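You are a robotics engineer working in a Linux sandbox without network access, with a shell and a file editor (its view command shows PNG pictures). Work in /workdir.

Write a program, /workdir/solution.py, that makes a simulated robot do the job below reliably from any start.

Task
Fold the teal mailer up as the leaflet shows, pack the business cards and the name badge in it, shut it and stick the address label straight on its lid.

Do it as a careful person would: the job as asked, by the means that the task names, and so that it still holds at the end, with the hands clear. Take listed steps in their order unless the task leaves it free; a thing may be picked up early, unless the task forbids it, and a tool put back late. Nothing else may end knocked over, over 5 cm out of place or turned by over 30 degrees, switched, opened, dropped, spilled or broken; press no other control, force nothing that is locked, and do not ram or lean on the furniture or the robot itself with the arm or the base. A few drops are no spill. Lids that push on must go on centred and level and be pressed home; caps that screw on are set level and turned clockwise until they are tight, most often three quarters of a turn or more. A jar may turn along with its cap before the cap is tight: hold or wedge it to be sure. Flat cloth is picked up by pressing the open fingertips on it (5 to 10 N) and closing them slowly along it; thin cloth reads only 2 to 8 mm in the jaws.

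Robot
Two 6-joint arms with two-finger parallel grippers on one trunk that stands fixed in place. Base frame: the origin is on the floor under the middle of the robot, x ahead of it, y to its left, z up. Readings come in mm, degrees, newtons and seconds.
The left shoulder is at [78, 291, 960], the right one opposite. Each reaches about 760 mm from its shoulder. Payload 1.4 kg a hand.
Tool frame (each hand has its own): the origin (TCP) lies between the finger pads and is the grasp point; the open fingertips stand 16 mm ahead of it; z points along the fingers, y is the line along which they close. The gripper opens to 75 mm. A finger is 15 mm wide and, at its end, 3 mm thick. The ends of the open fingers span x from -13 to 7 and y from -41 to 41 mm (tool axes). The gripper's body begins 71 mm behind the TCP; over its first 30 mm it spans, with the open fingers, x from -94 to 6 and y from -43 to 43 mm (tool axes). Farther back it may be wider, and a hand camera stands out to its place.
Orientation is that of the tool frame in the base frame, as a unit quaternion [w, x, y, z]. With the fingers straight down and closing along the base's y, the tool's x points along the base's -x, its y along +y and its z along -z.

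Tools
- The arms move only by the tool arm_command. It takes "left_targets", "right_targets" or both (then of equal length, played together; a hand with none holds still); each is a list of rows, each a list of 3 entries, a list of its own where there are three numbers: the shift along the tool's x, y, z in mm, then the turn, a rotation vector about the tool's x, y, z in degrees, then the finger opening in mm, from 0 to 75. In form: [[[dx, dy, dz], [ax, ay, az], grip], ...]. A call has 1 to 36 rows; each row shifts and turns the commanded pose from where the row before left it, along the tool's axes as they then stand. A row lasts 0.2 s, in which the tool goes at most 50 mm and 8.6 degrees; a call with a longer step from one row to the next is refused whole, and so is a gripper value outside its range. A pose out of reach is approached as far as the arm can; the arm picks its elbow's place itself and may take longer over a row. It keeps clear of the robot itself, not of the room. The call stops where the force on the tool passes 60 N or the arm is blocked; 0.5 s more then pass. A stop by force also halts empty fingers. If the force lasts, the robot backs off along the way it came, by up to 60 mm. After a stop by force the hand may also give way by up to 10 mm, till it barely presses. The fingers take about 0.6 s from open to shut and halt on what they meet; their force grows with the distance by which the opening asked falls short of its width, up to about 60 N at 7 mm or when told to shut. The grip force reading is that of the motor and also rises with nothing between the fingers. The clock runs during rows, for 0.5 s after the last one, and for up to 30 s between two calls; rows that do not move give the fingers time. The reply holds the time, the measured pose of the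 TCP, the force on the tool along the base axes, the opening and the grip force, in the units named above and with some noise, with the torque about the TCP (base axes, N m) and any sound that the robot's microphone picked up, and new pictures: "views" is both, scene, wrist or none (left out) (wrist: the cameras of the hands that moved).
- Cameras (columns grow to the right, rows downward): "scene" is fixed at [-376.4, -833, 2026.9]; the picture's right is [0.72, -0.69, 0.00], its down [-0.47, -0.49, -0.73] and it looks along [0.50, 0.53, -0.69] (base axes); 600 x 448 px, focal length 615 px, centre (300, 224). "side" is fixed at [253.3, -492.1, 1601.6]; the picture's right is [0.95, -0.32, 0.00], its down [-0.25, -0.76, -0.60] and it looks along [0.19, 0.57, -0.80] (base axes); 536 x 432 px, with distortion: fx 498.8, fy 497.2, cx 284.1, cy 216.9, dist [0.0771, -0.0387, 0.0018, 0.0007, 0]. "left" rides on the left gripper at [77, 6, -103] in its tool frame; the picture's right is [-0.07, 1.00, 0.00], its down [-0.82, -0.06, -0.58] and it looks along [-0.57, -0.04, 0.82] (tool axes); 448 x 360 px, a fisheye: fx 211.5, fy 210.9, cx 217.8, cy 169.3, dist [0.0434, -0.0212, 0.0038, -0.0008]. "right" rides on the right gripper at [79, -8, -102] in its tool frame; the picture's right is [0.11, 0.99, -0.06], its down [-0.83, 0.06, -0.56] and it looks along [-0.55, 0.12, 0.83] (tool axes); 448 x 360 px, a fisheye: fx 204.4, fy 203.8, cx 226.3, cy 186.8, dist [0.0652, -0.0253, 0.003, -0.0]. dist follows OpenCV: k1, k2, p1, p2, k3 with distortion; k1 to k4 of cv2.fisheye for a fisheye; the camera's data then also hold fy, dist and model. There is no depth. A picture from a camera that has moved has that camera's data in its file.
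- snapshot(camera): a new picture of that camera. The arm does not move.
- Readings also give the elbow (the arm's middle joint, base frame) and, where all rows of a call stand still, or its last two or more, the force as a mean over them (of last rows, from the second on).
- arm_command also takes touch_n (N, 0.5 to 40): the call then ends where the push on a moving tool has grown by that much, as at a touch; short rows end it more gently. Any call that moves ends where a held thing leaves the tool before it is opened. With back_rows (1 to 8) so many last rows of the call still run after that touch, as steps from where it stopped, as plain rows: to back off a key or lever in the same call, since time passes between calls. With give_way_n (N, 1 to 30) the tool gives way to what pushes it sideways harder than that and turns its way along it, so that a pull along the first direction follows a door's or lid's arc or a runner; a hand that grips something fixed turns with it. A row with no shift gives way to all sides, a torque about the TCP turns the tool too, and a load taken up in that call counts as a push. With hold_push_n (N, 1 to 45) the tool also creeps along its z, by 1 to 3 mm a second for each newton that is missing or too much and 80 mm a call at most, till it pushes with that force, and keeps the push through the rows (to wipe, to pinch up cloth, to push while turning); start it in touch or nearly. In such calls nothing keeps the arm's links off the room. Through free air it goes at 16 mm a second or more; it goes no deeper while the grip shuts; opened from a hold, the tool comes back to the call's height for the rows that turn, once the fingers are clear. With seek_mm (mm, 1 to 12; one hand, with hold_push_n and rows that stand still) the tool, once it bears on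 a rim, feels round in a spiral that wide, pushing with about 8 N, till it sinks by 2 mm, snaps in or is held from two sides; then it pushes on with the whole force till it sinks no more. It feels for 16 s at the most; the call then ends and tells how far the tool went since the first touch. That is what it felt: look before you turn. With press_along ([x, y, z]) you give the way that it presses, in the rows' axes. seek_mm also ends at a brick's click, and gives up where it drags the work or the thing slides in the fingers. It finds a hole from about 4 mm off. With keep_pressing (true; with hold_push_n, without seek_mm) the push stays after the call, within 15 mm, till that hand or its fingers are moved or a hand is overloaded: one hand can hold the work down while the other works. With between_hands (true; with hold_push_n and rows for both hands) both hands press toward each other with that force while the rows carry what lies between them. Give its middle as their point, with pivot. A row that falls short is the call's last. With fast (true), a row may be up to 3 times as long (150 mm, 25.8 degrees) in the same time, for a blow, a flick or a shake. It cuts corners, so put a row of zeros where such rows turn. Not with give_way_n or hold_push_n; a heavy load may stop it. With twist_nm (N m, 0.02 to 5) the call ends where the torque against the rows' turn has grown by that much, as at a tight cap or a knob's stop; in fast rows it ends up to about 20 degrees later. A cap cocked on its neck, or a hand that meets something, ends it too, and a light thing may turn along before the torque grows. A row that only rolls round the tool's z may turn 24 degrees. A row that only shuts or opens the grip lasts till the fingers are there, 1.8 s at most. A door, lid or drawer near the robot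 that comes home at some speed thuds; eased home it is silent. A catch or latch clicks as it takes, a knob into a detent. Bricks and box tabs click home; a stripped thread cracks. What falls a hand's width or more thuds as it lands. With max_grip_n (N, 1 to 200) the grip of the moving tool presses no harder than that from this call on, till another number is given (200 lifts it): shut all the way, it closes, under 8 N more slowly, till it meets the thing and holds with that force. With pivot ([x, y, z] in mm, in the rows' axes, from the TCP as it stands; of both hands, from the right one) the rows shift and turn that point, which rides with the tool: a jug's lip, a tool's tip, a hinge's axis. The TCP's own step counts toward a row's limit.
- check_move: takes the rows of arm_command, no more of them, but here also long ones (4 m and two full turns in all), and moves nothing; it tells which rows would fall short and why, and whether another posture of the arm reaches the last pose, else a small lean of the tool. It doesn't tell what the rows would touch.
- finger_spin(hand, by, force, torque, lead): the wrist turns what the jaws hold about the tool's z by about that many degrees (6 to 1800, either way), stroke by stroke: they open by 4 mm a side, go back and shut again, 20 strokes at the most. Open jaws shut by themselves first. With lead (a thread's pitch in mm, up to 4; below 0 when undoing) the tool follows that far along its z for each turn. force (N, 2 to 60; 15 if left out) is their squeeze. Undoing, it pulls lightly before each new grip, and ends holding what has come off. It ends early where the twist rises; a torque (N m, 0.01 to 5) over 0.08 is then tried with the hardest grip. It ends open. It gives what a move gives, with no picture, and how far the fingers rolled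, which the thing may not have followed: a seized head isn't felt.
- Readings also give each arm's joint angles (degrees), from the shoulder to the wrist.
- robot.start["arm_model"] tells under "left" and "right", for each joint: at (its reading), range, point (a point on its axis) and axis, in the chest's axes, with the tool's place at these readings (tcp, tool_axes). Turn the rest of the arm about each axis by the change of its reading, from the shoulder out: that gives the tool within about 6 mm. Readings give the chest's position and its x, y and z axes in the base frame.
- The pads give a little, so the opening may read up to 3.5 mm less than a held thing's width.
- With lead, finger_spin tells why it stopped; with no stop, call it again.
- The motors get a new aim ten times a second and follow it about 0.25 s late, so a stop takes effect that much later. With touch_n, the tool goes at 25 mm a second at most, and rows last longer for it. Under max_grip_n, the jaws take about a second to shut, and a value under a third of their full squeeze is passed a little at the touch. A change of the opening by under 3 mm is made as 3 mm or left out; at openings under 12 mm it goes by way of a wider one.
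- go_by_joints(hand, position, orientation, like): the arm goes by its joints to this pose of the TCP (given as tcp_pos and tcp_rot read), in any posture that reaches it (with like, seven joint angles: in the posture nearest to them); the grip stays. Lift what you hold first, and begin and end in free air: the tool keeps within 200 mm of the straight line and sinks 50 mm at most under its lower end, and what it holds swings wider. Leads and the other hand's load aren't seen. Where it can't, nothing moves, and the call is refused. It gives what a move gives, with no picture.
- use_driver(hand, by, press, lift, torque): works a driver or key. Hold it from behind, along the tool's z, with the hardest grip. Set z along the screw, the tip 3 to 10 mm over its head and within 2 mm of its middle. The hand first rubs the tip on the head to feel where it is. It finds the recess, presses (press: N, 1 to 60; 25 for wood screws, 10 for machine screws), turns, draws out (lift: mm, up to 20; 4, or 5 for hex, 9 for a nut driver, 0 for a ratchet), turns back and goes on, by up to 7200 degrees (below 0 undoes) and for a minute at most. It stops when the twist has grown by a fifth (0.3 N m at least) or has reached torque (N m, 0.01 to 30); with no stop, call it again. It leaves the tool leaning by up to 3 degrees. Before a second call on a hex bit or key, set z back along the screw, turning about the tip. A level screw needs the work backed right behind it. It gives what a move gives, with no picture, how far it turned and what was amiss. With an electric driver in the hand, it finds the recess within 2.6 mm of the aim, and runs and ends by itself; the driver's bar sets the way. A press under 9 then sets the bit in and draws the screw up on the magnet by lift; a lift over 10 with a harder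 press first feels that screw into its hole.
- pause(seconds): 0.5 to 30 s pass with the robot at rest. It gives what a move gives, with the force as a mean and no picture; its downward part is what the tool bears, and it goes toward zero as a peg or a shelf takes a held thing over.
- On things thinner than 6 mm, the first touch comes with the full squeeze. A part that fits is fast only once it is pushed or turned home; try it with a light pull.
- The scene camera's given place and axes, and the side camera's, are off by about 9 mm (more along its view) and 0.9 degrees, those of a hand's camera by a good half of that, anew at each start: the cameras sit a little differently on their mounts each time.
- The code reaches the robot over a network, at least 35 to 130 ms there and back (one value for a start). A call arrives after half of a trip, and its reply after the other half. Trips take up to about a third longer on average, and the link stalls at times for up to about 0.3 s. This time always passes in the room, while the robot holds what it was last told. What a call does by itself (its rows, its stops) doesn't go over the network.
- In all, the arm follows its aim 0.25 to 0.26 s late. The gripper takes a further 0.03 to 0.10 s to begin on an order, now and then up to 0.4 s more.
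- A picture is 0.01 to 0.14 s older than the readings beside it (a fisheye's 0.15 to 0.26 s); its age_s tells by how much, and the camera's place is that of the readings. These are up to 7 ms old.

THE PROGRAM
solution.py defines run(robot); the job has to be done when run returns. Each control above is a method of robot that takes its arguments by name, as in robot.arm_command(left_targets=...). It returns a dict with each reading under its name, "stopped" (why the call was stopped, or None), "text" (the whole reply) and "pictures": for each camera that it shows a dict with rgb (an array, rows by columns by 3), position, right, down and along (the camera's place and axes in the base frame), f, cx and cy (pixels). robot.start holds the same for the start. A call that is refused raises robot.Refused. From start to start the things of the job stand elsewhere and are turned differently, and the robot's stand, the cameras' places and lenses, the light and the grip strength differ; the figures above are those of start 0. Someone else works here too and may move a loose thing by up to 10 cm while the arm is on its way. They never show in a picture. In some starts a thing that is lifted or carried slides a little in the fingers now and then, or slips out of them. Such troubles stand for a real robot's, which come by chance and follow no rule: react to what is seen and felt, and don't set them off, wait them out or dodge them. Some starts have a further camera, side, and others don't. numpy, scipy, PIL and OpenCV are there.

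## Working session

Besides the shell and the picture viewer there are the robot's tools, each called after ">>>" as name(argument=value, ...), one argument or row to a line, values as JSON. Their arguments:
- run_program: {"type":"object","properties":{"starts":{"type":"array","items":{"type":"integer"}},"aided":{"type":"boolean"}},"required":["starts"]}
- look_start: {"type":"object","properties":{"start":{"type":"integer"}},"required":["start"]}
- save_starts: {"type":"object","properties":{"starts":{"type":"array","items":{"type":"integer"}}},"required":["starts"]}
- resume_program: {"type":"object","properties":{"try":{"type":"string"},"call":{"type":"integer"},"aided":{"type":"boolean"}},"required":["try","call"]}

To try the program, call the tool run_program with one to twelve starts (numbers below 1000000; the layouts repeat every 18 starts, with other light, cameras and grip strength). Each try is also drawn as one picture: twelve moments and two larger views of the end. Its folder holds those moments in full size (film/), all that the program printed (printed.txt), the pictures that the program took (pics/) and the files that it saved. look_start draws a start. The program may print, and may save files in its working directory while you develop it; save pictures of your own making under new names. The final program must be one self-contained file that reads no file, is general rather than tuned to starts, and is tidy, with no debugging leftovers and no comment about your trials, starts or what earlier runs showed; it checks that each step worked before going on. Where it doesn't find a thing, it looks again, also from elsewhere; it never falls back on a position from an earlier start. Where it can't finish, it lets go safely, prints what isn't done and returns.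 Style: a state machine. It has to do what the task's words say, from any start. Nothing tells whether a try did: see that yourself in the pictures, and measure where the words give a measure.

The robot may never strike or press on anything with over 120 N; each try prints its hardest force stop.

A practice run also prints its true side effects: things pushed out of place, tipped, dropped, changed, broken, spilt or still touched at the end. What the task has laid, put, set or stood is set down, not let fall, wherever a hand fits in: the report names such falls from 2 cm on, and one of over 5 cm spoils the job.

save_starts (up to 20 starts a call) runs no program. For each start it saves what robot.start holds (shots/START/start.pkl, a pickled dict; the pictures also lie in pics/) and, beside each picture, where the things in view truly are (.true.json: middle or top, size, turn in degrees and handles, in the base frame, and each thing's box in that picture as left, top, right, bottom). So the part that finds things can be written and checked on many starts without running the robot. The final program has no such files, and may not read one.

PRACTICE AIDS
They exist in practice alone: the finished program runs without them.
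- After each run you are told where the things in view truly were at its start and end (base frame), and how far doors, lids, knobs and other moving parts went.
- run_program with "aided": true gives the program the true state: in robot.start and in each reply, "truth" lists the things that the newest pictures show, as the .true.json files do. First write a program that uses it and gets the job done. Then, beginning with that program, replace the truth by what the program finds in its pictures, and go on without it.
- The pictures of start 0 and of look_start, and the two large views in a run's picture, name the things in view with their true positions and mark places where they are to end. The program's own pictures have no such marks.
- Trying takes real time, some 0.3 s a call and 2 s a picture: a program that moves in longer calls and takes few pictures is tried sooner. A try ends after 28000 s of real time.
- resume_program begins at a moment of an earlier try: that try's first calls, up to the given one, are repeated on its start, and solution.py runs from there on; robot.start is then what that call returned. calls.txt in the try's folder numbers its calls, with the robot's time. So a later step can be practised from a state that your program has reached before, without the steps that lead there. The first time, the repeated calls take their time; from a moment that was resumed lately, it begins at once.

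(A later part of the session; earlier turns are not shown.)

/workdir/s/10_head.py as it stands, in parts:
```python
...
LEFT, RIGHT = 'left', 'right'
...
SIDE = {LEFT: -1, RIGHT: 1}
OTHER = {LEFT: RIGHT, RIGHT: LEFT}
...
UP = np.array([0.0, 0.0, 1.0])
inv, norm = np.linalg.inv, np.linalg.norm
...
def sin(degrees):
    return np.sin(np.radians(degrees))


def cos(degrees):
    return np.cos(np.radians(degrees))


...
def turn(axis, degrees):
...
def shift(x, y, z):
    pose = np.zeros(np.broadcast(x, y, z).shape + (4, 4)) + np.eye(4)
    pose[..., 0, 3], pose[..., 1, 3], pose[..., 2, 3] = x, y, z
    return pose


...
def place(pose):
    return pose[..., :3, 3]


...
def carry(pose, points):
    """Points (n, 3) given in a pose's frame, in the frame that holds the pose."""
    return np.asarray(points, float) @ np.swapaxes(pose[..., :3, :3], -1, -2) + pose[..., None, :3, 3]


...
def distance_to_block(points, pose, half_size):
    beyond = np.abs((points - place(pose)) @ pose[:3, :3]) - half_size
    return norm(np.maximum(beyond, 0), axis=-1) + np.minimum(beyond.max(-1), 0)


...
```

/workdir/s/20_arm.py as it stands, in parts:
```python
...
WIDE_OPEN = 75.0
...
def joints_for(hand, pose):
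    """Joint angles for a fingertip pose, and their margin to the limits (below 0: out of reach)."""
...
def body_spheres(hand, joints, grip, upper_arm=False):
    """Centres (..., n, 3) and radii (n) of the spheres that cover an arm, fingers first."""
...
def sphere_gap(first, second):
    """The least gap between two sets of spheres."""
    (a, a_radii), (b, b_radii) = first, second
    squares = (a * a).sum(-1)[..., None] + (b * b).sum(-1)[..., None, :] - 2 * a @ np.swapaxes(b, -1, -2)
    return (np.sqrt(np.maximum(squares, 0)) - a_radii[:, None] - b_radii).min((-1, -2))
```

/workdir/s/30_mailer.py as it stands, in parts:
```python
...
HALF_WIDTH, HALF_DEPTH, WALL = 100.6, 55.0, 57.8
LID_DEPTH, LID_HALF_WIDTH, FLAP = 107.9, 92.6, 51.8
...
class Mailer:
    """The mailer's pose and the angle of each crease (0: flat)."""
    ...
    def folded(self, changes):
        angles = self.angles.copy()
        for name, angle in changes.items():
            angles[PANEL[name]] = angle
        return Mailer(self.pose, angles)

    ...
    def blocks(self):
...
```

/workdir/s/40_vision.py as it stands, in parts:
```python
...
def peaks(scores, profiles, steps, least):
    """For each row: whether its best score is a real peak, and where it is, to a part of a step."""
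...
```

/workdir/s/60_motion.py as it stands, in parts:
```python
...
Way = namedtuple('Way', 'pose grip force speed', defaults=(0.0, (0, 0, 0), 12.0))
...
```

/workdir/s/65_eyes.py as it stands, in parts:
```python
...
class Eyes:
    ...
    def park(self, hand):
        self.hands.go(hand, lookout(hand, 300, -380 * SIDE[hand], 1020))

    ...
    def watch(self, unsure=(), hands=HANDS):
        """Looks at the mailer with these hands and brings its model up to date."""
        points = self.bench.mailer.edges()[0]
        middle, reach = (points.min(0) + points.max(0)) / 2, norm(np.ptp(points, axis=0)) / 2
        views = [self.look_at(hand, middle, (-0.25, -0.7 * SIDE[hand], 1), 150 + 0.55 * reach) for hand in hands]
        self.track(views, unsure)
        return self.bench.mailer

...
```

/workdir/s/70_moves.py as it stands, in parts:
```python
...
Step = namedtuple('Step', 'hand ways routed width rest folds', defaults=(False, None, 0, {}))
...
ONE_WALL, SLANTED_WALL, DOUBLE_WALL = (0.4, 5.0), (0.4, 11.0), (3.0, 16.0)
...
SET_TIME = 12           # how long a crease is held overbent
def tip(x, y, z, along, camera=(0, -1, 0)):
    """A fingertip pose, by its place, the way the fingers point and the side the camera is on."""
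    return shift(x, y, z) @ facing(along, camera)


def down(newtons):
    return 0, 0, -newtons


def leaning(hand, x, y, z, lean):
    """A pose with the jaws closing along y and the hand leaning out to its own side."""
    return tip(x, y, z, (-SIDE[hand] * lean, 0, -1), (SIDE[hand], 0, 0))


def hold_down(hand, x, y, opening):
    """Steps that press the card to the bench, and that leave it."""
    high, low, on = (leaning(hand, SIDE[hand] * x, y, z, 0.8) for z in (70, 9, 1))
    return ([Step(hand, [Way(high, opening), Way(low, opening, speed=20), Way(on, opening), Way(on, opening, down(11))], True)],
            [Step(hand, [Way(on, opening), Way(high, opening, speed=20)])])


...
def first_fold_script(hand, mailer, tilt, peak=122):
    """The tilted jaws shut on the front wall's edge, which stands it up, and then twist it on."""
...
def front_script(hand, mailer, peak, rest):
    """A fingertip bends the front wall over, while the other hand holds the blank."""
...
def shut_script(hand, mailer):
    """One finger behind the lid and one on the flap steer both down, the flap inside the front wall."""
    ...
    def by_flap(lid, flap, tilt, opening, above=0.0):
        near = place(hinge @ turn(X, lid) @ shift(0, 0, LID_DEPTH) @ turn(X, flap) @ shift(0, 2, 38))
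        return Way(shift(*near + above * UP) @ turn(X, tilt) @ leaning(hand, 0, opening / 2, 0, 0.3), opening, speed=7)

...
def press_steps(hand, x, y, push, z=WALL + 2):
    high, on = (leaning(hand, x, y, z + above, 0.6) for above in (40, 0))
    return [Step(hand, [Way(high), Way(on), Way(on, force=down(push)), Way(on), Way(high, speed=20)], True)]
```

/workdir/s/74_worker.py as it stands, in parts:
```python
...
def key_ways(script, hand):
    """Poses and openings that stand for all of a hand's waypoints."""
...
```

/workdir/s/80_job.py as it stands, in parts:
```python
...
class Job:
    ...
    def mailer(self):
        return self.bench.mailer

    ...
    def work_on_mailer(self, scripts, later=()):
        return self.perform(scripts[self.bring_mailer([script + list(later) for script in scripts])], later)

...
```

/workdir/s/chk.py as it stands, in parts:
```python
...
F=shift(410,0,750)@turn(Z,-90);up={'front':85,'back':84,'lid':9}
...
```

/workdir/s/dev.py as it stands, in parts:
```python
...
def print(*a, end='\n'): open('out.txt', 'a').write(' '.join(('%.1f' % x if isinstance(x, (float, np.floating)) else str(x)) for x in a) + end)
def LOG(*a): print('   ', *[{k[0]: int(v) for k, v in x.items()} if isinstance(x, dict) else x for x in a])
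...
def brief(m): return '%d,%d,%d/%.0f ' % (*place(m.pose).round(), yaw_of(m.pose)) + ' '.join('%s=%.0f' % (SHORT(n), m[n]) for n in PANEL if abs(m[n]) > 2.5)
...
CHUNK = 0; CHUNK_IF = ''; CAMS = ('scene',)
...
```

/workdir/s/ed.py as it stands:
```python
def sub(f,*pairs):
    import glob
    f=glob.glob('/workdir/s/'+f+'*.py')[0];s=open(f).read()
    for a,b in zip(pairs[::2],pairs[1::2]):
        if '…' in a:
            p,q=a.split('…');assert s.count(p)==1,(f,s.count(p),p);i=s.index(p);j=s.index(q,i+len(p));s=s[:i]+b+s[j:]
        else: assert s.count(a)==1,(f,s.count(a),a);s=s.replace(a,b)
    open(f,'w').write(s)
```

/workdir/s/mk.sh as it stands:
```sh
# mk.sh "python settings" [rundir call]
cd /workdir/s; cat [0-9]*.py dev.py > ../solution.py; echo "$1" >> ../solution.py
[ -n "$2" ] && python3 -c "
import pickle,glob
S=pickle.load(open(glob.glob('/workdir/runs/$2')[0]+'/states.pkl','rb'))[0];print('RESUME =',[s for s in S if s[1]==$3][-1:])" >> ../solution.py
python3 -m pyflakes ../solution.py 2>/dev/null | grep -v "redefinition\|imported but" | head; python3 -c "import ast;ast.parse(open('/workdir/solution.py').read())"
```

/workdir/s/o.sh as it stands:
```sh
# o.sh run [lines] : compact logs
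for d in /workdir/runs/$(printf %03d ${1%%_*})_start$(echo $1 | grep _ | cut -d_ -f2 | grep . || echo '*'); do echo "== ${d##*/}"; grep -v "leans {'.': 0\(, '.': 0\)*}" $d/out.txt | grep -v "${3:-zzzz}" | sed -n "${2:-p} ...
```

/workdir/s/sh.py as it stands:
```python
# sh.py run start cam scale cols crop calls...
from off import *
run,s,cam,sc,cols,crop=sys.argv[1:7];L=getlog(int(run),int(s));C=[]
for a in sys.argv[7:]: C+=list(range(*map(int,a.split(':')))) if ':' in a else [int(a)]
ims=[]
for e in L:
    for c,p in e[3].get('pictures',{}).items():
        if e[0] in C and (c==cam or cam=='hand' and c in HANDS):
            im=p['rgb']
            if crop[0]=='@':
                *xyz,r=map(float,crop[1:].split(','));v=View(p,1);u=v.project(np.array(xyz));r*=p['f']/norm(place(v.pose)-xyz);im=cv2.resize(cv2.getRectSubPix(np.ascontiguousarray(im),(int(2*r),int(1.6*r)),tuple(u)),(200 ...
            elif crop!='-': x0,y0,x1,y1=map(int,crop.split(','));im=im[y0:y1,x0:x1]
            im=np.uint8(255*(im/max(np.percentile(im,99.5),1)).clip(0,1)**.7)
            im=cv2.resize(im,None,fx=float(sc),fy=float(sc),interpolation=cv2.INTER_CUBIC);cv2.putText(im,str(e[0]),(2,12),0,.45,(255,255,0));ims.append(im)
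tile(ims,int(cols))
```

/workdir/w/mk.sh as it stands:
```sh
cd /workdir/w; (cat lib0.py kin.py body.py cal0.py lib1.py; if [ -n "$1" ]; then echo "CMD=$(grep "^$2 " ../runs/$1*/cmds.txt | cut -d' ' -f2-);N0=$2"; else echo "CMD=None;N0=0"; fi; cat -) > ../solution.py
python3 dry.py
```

```bash
cd /workdir/s; ls ../runs | tail -3; sh o.sh 63_12 p "^ *\.\|site\|easiest\|leans"
```

```text
063_start12
063_start16
063_start5
== 063_start12
#0 t0 survey
 M 423,-19,759/-85 edge [334.5 462.1 757.6] -6.5
#144 t239 lay_out_blank
 ~#151 name badge [ 409 -282 812] 56 0
 aside name badge [ 455 -350 773.6] -2.0 52.3
 ~#152 name badge [ 433 -348 809] -7 1
 ~#153 name badge [ 452 -350 767] -7 1
 T 363,6,759/-98 
#167 t303 lay_out_blank
 T 368,3,759/-96 
#179 t321 lay_out_blank
 !#182 stop row 32 (left hand): the held thing left the tool
 T 369,-2,759/-95 fr=64
#191 t363 lay_out_blank
#191 t363 lift_lid
 ~#199 business cards [ 552 -258 805] -146 1
 aside business cards [ 590 -365 775.6] 0.5 54.0
 ~#200 business cards [ 563 -359 805] 174 1
 ~#201 business cards [ 567 -364 809] 173 0
 ~#203 business cards [ 587 -367 767] 173 0
 !#221 the left forearm leant on something, up to 4 N: 
 T 369,4,759/-95 fr=64 ba=36
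#228 t448 lift_lid
#228 t448 fold_back
 T 369,4,759/-95 fr=64 ba=85 LID=9
#241 t502 fold_back
#241 t502 fold_front
 T 370,4,759/-95 fr=88 ba=85 LID=9
#252 t543 fold_front
#252 t543 fold_ears
 T 393,-71,759/-97 fr=86 ba=83 LID=9
 T 392,-71,759/-97 fr=88 ba=79 LID=8 lfe=94 lbe=90
#280 t633 fold_ears
 T 395,22,759/-82 fr=86 ba=79 LID=8 lfe=94 lbe=87
 T 399,22,759/-82 fr=88 ba=80 LID=8 lfe=94 lbe=87 rfe=89 rbe=90
#307 t721 fold_ears
#307 t721 fold_sides
 !#325 heard: click, click
 T 405,25,759/-81 fr=89 ba=87 LID=7 lfe=94 lbe=87 rfe=90 rbe=90 ro=90 rt=90 ri=89
#333 t779 fold_sides
 !#355 heard: click, click
 T 417,11,759/-81 fr=89 ba=88 LID=6 lfe=94 lbe=87 lo=90 lt=97 li=93 rfe=90 rbe=90 ro=90 rt=90 ri=89
#363 t848 fold_sides
#363 t848 pack
 ~#371 business cards [ 581 -367 806] 173 2
 T 417,10,759/-82 fr=89 ba=88 LID=6 lfe=94 lbe=87 lo=88 lt=97 li=84 rfe=90 rbe=90 ro=90 rt=90 ri=89
 ~#375 business cards [403 -29 841] -172 1
 ~#378 business cards [425 -23 769] -172 0
 T 418,11,759/-81 fr=89 ba=89 LID=6 lfe=94 lbe=90 lo=90 lt=97 li=84 rfe=90 rbe=90 ro=90 rt=90 ri=89
#383 t898 pack
 ~#392 name badge [ 450 -354 809] -8 0
 T 417,11,759/-82 fr=89 ba=88 LID=6 lfe=94 lbe=90 lo=90 lt=97 li=84 rfe=90 rbe=90 ro=90 rt=90 ri=89
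 ~#396 name badge [409 45 842] 7 0
 ~#399 name badge [426 51 769] 8 0
 T 418,11,759/-82 fr=89 ba=89 LID=6 lfe=90 lbe=90 lo=90 lt=97 li=84 rfe=90 rbe=90 ro=90 rt=90 ri=89
#404 t944 pack
#404 t944 fold_wings
 T 420,12,759/-82 fr=90 ba=89 LID=3 lfe=90 lbe=90 lw=103 lo=90 lt=97 li=84 rfe=90 rbe=90 ro=90 rt=90 ri=89
#427 t994 fold_wings
 T 420,12,759/-82 fr=89 ba=89 LID=3 lfe=90 lbe=90 lw=103 lo=90 lt=97 li=84 rfe=90 rbe=90 rw=103 ro=90 rt=90 ri=89
#448 t1036 fold_wings
#448 t1036 fold_flap
 ~#455 business cards [433 -21 782] -172 15
 ~#455 name badge [433 52 778] 8 15
 ~#459 business cards [428 -22 769] -172 0
 ~#459 name badge [429 51 767] 8 0
 T 421,12,759/-82 fr=90 ba=89 LID=3 fl=58 lfe=90 lbe=90 lw=103 lo=90 lt=97 li=84 rfe=90 rbe=90 rw=103 ro=90 rt=90 ri=89
#465 t1071 fold_flap
#465 t1071 shut
 ~#470 business cards [448 -15 769] -171 0
 ~#470 name badge [446 59 767] 10 0
 T 439,19,759/-80 fr=90 ba=91 LID=47 fl=53 lfe=90 lbe=90 lw=103 lo=90 lt=96 li=83 rfe=90 rbe=90 rw=103 ro=90 rt=90 ri=89
 ~#480 business cards [464 -11 769] -177 0
 ~#480 name badge [470 62 767] 4 0
 ~#483 business cards [472 -10 769] 180 0
 ~#483 name badge [483 64 767] 0 0
 ~#488 business cards [507 -10 769] 180 0
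 ~#488 name badge [518 63 767] 1 0
 T 496,23,759/-97 fr=90 ba=90 LID=49 fl=63 lfe=90 lbe=90 lw=103 lo=90 lt=96 li=83 rfe=90 rbe=90 rw=103 ro=90 rt=90 ri=89
#489 t1113 shut
 ~#494 business cards [509 12 770] 175 2
 ~#494 name badge [525 83 769] -5 2
 ~#497 business cards [413 -9 770] -179 2
 ~#497 name badge [420 64 769] 2 2
 ~#500 business cards [405 -25 769] -177 0
 ~#500 name badge [410 48 767] 3 0
 T 407,7,759/-89 fr=89 ba=91 LID=47 fl=60 lfe=90 lbe=90 lw=103 lo=90 lt=96 li=83 rfe=90 rbe=90 rw=103 ro=90 rt=91 ri=89
 ~#514 business cards [394 -19 769] -171 0
 ~#514 name badge [392 55 767] 10 0
 T 392,15,759/-83 fr=91 ba=91 LID=53 fl=52 lfe=90 lbe=90 lw=103 lo=90 lt=96 li=83 rfe=90 rbe=90 rw=103 ro=88 rt=90 ri=89
 T 392,15,759/-83 fr=91 ba=91 LID=54 fl=51 lfe=90 lbe=90 lw=103 lo=90 lt=96 li=83 rfe=90 rbe=90 rw=103 ro=90 rt=90 ri=89
#529 t1178 shut
 ~#534 business cards [397 -17 769] -173 0
 ~#534 name badge [397 57 767] 8 0
 ~#537 business cards [385 -12 769] -165 0
 ~#537 name badge [375 61 767] 15 0
 T 379,22,759/-77 fr=91 ba=91 LID=54 fl=52 lfe=90 lbe=90 lw=103 lo=90 lt=96 li=83 rfe=90 rbe=90 rw=103 ro=90 rt=90 ri=89
 ~#544 business cards [399 -11 769] -165 0
 ~#544 name badge [389 62 767] 16 0
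 ~#547 business cards [415 -7 769] -172 0
 ~#547 name badge [414 67 767] 8 0
 ~#552 business cards [433 -8 769] -174 0
 ~#552 name badge [434 66 767] 6 0
 T 433,26,759/-86 fr=91 ba=90 LID=54 fl=63 lfe=90 lbe=90 lw=103 lo=90 lt=96 li=83 rfe=90 rbe=90 rw=103 ro=88 rt=90 ri=89
#553 t1220 shut
 ~#558 name badge [440 68 767] 4 0
 ~#561 business cards [424 -2 769] -167 0
 ~#561 name badge [417 72 767] 13 0
 T 420,33,759/-79 fr=91 ba=91 LID=55 fl=55 lfe=90 lbe=90 lw=103 lo=90 lt=96 li=83 rfe=90 rbe=90 rw=103 ro=90 rt=90 ri=89
 ~#568 business cards [433 -2 769] -174 0
 ~#568 name badge [434 72 767] 6 0
 ~#571 business cards [441 -2 769] -176 0
 ~#571 name badge [444 73 767] 4 0
 ~#576 business cards [484 -3 769] -177 0
 ~#576 name badge [488 72 767] 3 0
 T 474,31,759/-97 fr=91 ba=90 LID=55 fl=63 lfe=90 lbe=90 lw=103 lo=90 lt=96 li=83 rfe=90 rbe=90 rw=103 ro=90 rt=90 ri=89
#577 t1261 shut
 ~#582 name badge [492 73 767] 2 0
 T 490,34,759/-89 fr=91 ba=92 LID=55 fl=55 lfe=90 lbe=90 lw=103 lo=90 lt=96 li=83 rfe=90 rbe=90 rw=103 ro=90 rt=90 ri=89
 T 490,34,759/-89 fr=91 ba=91 LID=55 fl=53 lfe=90 lbe=90 lw=103 lo=90 lt=96 li=83 rfe=90 rbe=90 rw=103 ro=90 rt=90 ri=89
#601 t1299 shut
 ~#606 business cards [515 47 769] 176 0
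 ~#606 name badge [516 123 767] 0 0
shut: the right hand does not hold what it should
#608 t1310 shut
 T 516,86,759/-91 fr=91 ba=90 LID=55 fl=50 lfe=90 lbe=90 lw=102 lo=90 lt=96 li=83 rfe=90 rbe=90 rw=103 ro=90 rt=90 ri=89
 ~#617 business cards [523 55 770] 180 1
 ~#617 name badge [520 129 768] 4 1
 ~#620 business cards [410 -31 774] -178 5
 ~#620 name badge [405 42 772] 6 5
 ~#623 business cards [403 -47 769] -176 0
 ~#623 name badge [394 27 767] 9 0
 T 398,-8,759/-85 fr=90 ba=91 LID=53 fl=50 lfe=90 lbe=90 lw=102 lo=88 lt=96 li=83 rfe=90 rbe=90 rw=103 ro=90 rt=97 ri=83
 ~#634 business cards [407 -45 769] -178 0
 ~#634 name badge [401 29 767] 7 0
 ~#637 business cards [393 -39 769] -168 0
 ~#637 name badge [375 33 767] 16 0
 T 383,-1,759/-78 fr=91 ba=91 LID=55 fl=52 lfe=90 lbe=90 lw=102 lo=90 lt=96 li=83 rfe=90 rbe=90 rw=103 ro=90 rt=97 ri=83
 ~#644 business cards [405 -44 769] -175 0
 ~#644 name badge [395 30 767] 9 0
 ~#647 business cards [410 -43 769] -178 0
 ~#647 name badge [403 31 767] 7 0
 ~#652 business cards [448 -57 769] 167 0
 ~#652 name badge [458 17 767] -8 0
 T 455,-19,759/-103 fr=91 ba=90 LID=55 fl=63 lfe=90 lbe=90 lw=102 lo=90 lt=96 li=83 rfe=90 rbe=90 rw=103 ro=90 rt=97 ri=83
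Not finished: stopped at the step "shut".
#653 t1392 real 1428 cpu 60
```

```bash
cd /workdir/s; python3 - <<'E'
from ed import sub
sub('dev',"def brief(m): return","def brief(m, g=None): return","if abs(m[n]) > 2.5)","if (abs(m[n]) > 2.5 if g is None else abs(m[n] - g.get(n, 0)) > 3.5 and not g.update({n: m[n]})))",
"LOG('T', brief(t))","LOG('T', brief(t, SHOWN))","CHUNK = 0;","SHOWN = {}; CHUNK = 0;",
"'slat' not in t['name'] and norm(np.subtract(o['centre'], t['centre'])) > 4:","'slat' not in t['name'] and t['name'] not in JOB.packed and JOB.hands[RIGHT].load is None and norm(np.subtract(o['centre'], t['centre'])[:2]) > 8:")
E
sh o.sh 63_12 | sed -n '/#448/,/#489/p' | grep -v "~\| T "; sh o.sh 63_5 '3,22p'; sh o.sh 63_16 p '~' | sed -n '3,22p'; python3 sh.py 63 12 hand 1 3 100,0,400,240 471 474 476 477 478 479
```

```text
#448 t1036 fold_wings
#448 t1036 fold_flap
 site 0 [420.5 11.7 758.7] -81.6 3.6 [ 3.6 14.9]
 leans {'l': 12}
 .454 l e0,0,-4 w1.1 M0,0/1/0 
 .457 l e1,0,2 w1.1 M0,3/0/15 fl=99
 .461 l e1,-2,1 w20.1 M0,1/0/0 fl=58
#465 t1071 fold_flap
#465 t1071 shut
 site 0 [420.8 11.7 758.7] -81.9 3.6 [3.6]
 leans {'r': -12}
 .472 r e-4,1,1 w43.9 M-4,19/1/0 LID=75 fl=84
 .475 r e-2,1,-1 w55.9 M-4,18/2/0 LID=53 fl=53 lw=103 rw=103
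 .485 r e-1,1,-1 w0.0 M-1,32/-10/0 LID=57 fl=68
#489 t1113 shut
== 063_start5
#146 t229 lay_out_blank
 site 0 [387.2 22.2 756.2] -99.8 7.2 
 T 381,17,756/-100 
#158 t269 lay_out_blank
 site 2 [381 16.9 756.2] -99.6 4.0 [17.9 36.2 4 6 8 10 ]
lay_out_blank: the left hand does not hold what it should
#162 t283 lay_out_blank
 T 416,7,756/-101 
 site 0 [387.2 22.2 756.2] -99.8 7.2 
 T 383,21,756/-100 
#178 t308 lay_out_blank
 site 2 [383 20.7 756.2] -99.7 4.0 [11.8 30.6 4 6 8 10 ]
lay_out_blank: the left hand does not hold what it should
#181 t321 lay_out_blank
 T 400,18,756/-99 
 site 0 [387.2 22.2 756.2] -99.8 7.2 
 T 384,26,756/-100 
#197 t346 lay_out_blank
 site 2 [384.5 26.3 756.2] -100.4 4.0 [ 6 28.4 4 6 8 10 ]
 !#201 stop row 18 (left hand): the held thing left the tool
 M 387,-96,748/-94 edge [292.3 387.3 746.9] -4.5
#144 t230 lay_out_blank
 site 5 [349.5 34 748 ] -94.5 52.9 
 easiest 1 0.0 0
lay_out_blank: the business cards moved
#149 t258 lay_out_blank
 T 387,-96,748/-94 
 site 5 [349.5 34 748 ] -94.5 52.9 
 easiest 1 0.0 0
 aside business cards [ 545 -425 764.9] -1.4 53.9
 easiest 0 0.0 0
 aside name badge [ 590 -335 762.9] 3.1 46.0
 T 352,32,748/-96 
#204 t362 lay_out_blank
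 site 5 [352.1 32.1 748 ] -95.8 38.9 [102.3 110.1 53.6 58.5 40.2 38.9]
 leans {'r': 24}
lay_out_blank: the right hand does not hold what it should
#209 t379 lay_out_blank
 T 366,31,748/-95 
 site 4 [349.5 34 748 ] -94.5 55.2 
```

View /workdir/w/a.png

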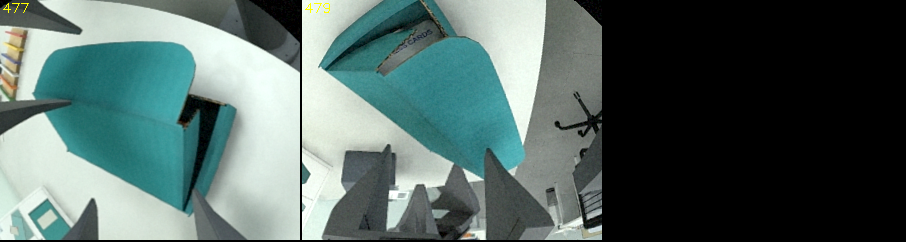

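```bash
cd /workdir/s; sh mk.sh "USE_TRUTH=True;VERBOSE=1;LIMIT=1;CHUNK=3;CAMS=('scene','own')" 063_start5 158
```

```text
(no output)
```

>>> resume_program(
  try="063_start5",
  call=158,
  aided=true,
)

```text
start 5: the program ran to its end; ended at 289 s after 29 calls; force stops 0; side effects: none; picture: runs/064_start5/film.png
truly, at the start (base frame, mm): teal mailer middle [428.0, 38.0, 754.0], turned -95.0 degrees; business cards middle [471.0, -292.0, 762.0], turned 172.0 degrees; teal mailer inside top [432.0, 38.0, 755.0], turned -95.0 degrees; name badge middle [328.0, -326.0, 761.0], turned 157.0 degrees; address label middle [622.0, 307.0, 828.0], turned -91.0 degrees; teal mailer right front ear middle [334.0, -76.0, 754.0], turned to -0.0 degrees (shut 90.0, open 0.0); teal mailer right inner wall middle [410.0, -153.0, 754.0], turned to 0.0 degrees (shut 90.0, open 0.0); teal mailer right wall top middle [413.0, -122.0, 754.0], turned to 0.0 degrees (shut 90.0, open 0.0); teal mailer right outer wall middle [416.0, -91.0, 754.0], turned to 0.0 degrees (shut 90.0, open 0.0); teal mailer front wall middle [345.0, 46.0, 754.0], turned to 0.0 degrees (shut 90.0, open 0.0); teal mailer right back ear middle [498.0, -92.0, 754.0], turned to 0.0 degrees (shut 90.0, open 0.0); teal mailer back wall middle [512.0, 30.0, 754.0], turned to -0.0 degrees (shut 90.0, open 0.0); teal mailer right lid wing middle [585.0, -91.0, 754.0], turned to 0.0 degrees (shut 90.0, open 0.0); teal mailer left front ear middle [358.0, 168.0, 754.0], turned to -0.0 degrees (shut 90.0, open 0.0); teal mailer left inner wall middle [446.0, 229.0, 754.0], turned to 0.0 degrees (shut 90.0, open 0.0); teal mailer lid middle [594.0, 22.0, 754.0], turned to -0.0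 degrees (shut 90.0, open 0.0)
truly, at the end (base frame, mm): teal mailer middle [412.0, 13.0, 754.0], turned -98.0 degrees; business cards middle [471.0, -292.0, 762.0], turned 172.0 degrees; teal mailer inside top [415.0, 12.0, 755.0], turned -98.0 degrees; name badge middle [328.0, -326.0, 761.0], turned 157.0 degrees; address label middle [622.0, 307.0, 828.0], turned -91.0 degrees; teal mailer front wall middle [329.0, 24.0, 754.0], turned to -0.0 degrees (shut 90.0, open 0.0); teal mailer left front ear middle [346.0, 145.0, 754.0], turned to 0.0 degrees (shut 90.0, open 0.0); teal mailer left outer wall middle [429.0, 141.0, 754.0], turned to 0.0 degrees (shut 90.0, open 0.0); teal mailer left wall top middle [433.0, 172.0, 754.0], turned to 0.0 degrees (shut 90.0, open 0.0); teal mailer left inner wall middle [438.0, 203.0, 754.0], turned to 0.0 degrees (shut 90.0, open 0.0); teal mailer right front ear middle [313.0, -98.0, 754.0], turned to 0.0 degrees (shut 90.0, open 0.0); teal mailer right back ear middle [477.0, -120.0, 754.0], turned to 0.0 degrees (shut 90.0, open 0.0); teal mailer back wall middle [495.0, 1.0, 754.0], turned to -0.0 degrees (shut 90.0, open 0.0); teal mailer left back ear middle [510.0, 123.0, 754.0], turned to 0.0 degrees (shut 90.0, open 0.0); teal mailer right outer wall middle [394.0, -116.0, 754.0], turned to 0.0 degrees (shut 90.0, open 0.0); teal mailer right lid wing middle [563.0, -123.0, 754.0], turned to 0.0 degrees (shut 90.0, open 0.0)
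truly, parts that move: teal mailer right front ear turns from 90 (shut) to 0 (open) degrees: -0 at the start, -0 to -0 on the way, 0 at the end; teal mailer right inner wall turns from 90 (shut) to 0 (open) degrees: 0 at the start, 0 to 0 on the way, -0 at the end; teal mailer right wall top turns from 90 (shut) to 0 (open) degrees: 0 at the start, 0 to 0 on the way, -0 at the end; teal mailer right outer wall turns from 90 (shut) to 0 (open) degrees: 0 at the start, 0 to 0 on the way, 0 at the end; teal mailer front wall turns from 90 (shut) to 0 (open) degrees: 0 at the start, 0 to 1.1 on the way, -0 at the end; teal mailer right back ear turns from 90 (shut) to 0 (open) degrees: 0 at the start, 0 to 0 on the way, 0 at the end; teal mailer back wall turns from 90 (shut) to 0 (open) degrees: -0 at the start, -0 to -0 on the way, -0 at the end; teal mailer right lid wing turns from 90 (shut) to 0 (open) degrees: 0 at the start, 0 to 0 on the way, 0 at the end
```

```bash
cd /workdir/s; sh o.sh 64; python3 sh.py 64 5 hand 0.8 4 80,60,360,300 158:186
```

```text
== 064_start5
#158 t269 lay_out_blank
 site 2 [381 16.9 756.2] -99.6 4.0 [17.9 36.2 4 6 8 10 ]
 .163 l e0,-1,0 w66.9 M0,0/0/0 
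 .166 l e2,3,2 w55.7 M0,8/1/0 
 .169 l e0,1,1 w34.9 M-1,25/2/0 
 .172 l e0,0,0 w23.7 M0,23/2/0 
 .175 l e1,0,1 w15.7 M0,23/2/0 
 .178 l e1,0,1 w9.6 M0,23/2/0 
 .181 l e1,0,1 w5.1 M0,23/2/0 
 .184 l e1,0,1 w0.0 M0,23/2/0 
 .187 l e1,0,1 w0.0 M0,23/2/0 
lay_out_blank: the left hand does not hold what it should
#187 t289 lay_out_blank
#187 t289 real 20 cpu 1
```

View /workdir/w/a.png

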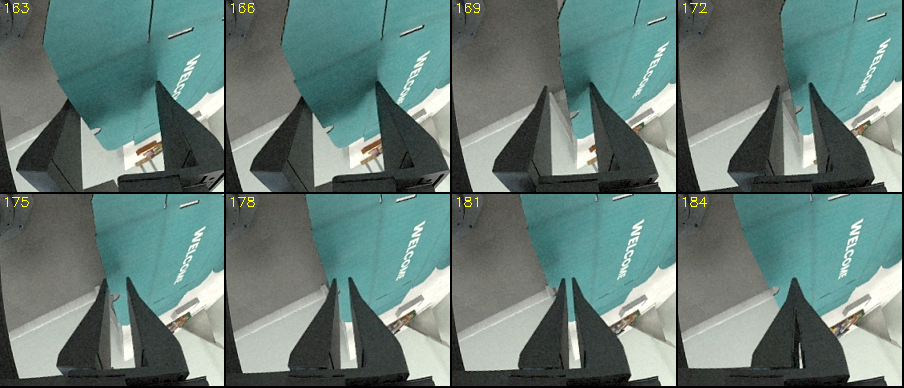

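```bash
cd /workdir/s; python3 - <<'E'
from ed import sub
sub('70',"def first_fold_script(…def front_script(",'''def first_fold_script(hand, mailer, tilt):
    """The flat of one open finger, tilted like a ramp, takes the jutting edge of the front wall up and over."""
    depth = min(26, (WIDE_OPEN * sin(tilt) - 5) / cos(tilt))

    def at(angle, push=0.0, out=0.0, above=0.0):
        edge = place(shift(SIDE[hand] * 45, -HALF_DEPTH - out, above) @ turn(X, -angle) @ shift(0, -WALL, 0))
        slope = min(tilt, 90 - angle)
        pose = shift(*edge) @ shift(0, depth * sin(slope), -depth * cos(slope)) @ turn(X, max(slope, 0)) @ leaning(hand, 0, WIDE_OPEN / 2, 0, 0.6)
        return Way(pose, WIDE_OPEN, (0, push, 0), 8)

    hold, leave = hold_down(OTHER[hand], 82, 26, 56)
    start, rest = max(mailer['front'], 0), 66
    return hold + [Step(hand, [at(start, 0, 24, depth + 20), at(start, 0, 11), at(start, 1.5)]
                        + [at(a, np.interp(a, (20, 80), (1.5, 0.5))) for a in np.linspace(start, FIRST_PEAK, 10)], True, rest=SET_TIME),
                   Step(hand, [at(90), at(rest, 0, 14), at(rest, 0, 20, 55)], folds={'front': rest})] + leave


''',"ONE_WALL, SLANTED_WALL, DOUBLE_WALL = (0.4, 5.0), (0.4, 11.0),","ONE_WALL, DOUBLE_WALL = (0.4, 5.0),",
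"SET_TIME = 12 ","FIRST_PEAK = 118        # leaves the front wall low enough for the lid to swing over it\nSET_TIME = 12 ",
"    def by_flap(…def press_steps(",'''    def by_flap(lid, flap, tilt, opening, push=0.0, above=0.0):
        near = place(hinge @ turn(X, lid) @ shift(0, 0, LID_DEPTH) @ turn(X, flap) @ shift(0, 2, 38))
        return Way(shift(*near + above * UP) @ turn(X, tilt) @ leaning(hand, 0, opening / 2, 0, 0.3), opening, (0, push, 0), 7)

    def by_lid(lid, force=(0, 0, 0), above=0.0):
        far = place(hinge @ turn(X, lid) @ shift(0, 2, LID_DEPTH - 37))
        return Way(shift(*far + above * UP) @ leaning(hand, 0, -28, 0, 0.3), 56, force, 7 + above / 6)

    def behind(x, gap, z, push=0.0):
        return Way(tip(-s * x, HALF_DEPTH + 7 + gap, z, (s * 0.9, -0.1, -1)), 0, (0, -push, 0))

    other, s, flap, lid = OTHER[hand], SIDE[hand], mailer['flap'], mailer['back'] + mailer['lid'] - 90
    stages = [stage for stage in ((2, 112, 5, 42), (20, 115, 15, 38, 0.5), (45, 115, 25, 39, 1.2), (58, 115, 30, 41, 1.6)) if stage[0] > lid - 8]
    stages.append((70, 115, 32, 44, 1.6))
    return [Step(other, [behind(150, 30, 50), behind(35, 14, 12), behind(35, 0, 12, 0.3)], True),
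            Step(hand, [by_flap(lid, flap, stages[0][2], 46 + lid / 2, above=above) for above in (35, 0)] + [by_flap(*stage) for stage in stages], True),
            Step(hand, [by_lid(75, (0, 0.6, 0)), by_lid(92), by_lid(92, down(6))], rest=SET_TIME),
            Step(hand, [by_lid(92), by_lid(92, above=70)], folds={'lid': 88, 'flap': 92}),
            Step(other, [behind(35, 14, 12), behind(150, 30, 50)])]


''',"    hinge = shift(0, HALF_DEPTH, WALL)","    hinge = shift(-SIDE[hand] * 20, HALF_DEPTH, WALL)","steer both down, the flap inside the front wall.","steer both down, while the other hand backs the box.")
sub('80',"self.peaks['front'] = 125","self.peaks['front'] = FIRST_PEAK + 4","here.min() > 18","here.min() > 16",
"        self.eyes.park(LEFT)\n        self.work_on_mailer([shut_script(RIGHT…        return 'shut'\n\n    def stick",'''        self.work_on_mailer([shut_script(hand, self.mailer) for hand in (RIGHT, LEFT)])
        self.eyes.watch(['lid', 'flap'])
''')
E
cat > a.py <<'E'
from chk import *
m=Mailer(np.eye(4))
B={'front':89,'back':90,'lid':3,'flap':58,'left wing':100,'right wing':100}|E|W(LEFT)|W(RIGHT)
for sc in (first_fold_script(RIGHT,m,24),shut_script(RIGHT,m.folded(B))):
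  w=sc[0].ways[-1];P,g=key_ways(sc,RIGHT);j,mg=joints_for(LEFT,F@w.pose)
  print(mg,sphere_gap(body_spheres(RIGHT,joints_for(RIGHT,F@P)[0],g),body_spheres(LEFT,j,w.grip)))
c,r=body_spheres(LEFT,j,0);c=carry(inv(F),c);D=np.array([distance_to_block(c,*b)-r for b in m.folded(B).blocks()]);print(D.min(1),D.argmin(1))
E
python3 a.py
```

```text
52.11193709198646 [83.6  50.9  90.58 62.39 58.79 59.97 59.07]
46.765389394032454 [65.12 27.33 48.75 54.66 60.38 33.95 46.22 67.87]
[ 10.32  59.24   0.2    3.77  52.94  47.76   8.08   5.56   9.32  10.74   8.84 146.22 130.43 130.82 132.63 135.24 127.85] [ 0 35 10 17 29 35  7 30  7  7  7 10 10 10 10 10 10]
```

```bash
cd /workdir/s; sed -n '/def shut/,/def stick/p' 80_job.py; sh mk.sh "USE_TRUTH=True;VERBOSE=('lay_out_blank','shut','stick_label');PATIENCE=6;CAMS=('scene','other')"; timeout 500 python3 mock.py 4 2>&1 | tail -3; sh mk.sh "USE_TRUTH=True;VERBOSE=('lay_out_blank','shut','stick_label');PATIENCE=6;CAMS=('scene','other')"
```

```text
    def shut(self):
        if self.mailer['lid'] > 70:
            return 'stick_label'
        self.work_on_mailer([shut_script(hand, self.mailer) for hand in (RIGHT, LEFT)])
        self.eyes.watch(['lid', 'flap'])
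        return 'shut'

    def stick_label(self):
     .396 r e0,1,4 w3.5 
     .401 r e0,1,4 w3.5 
#405 t854 real 27 cpu 28
```

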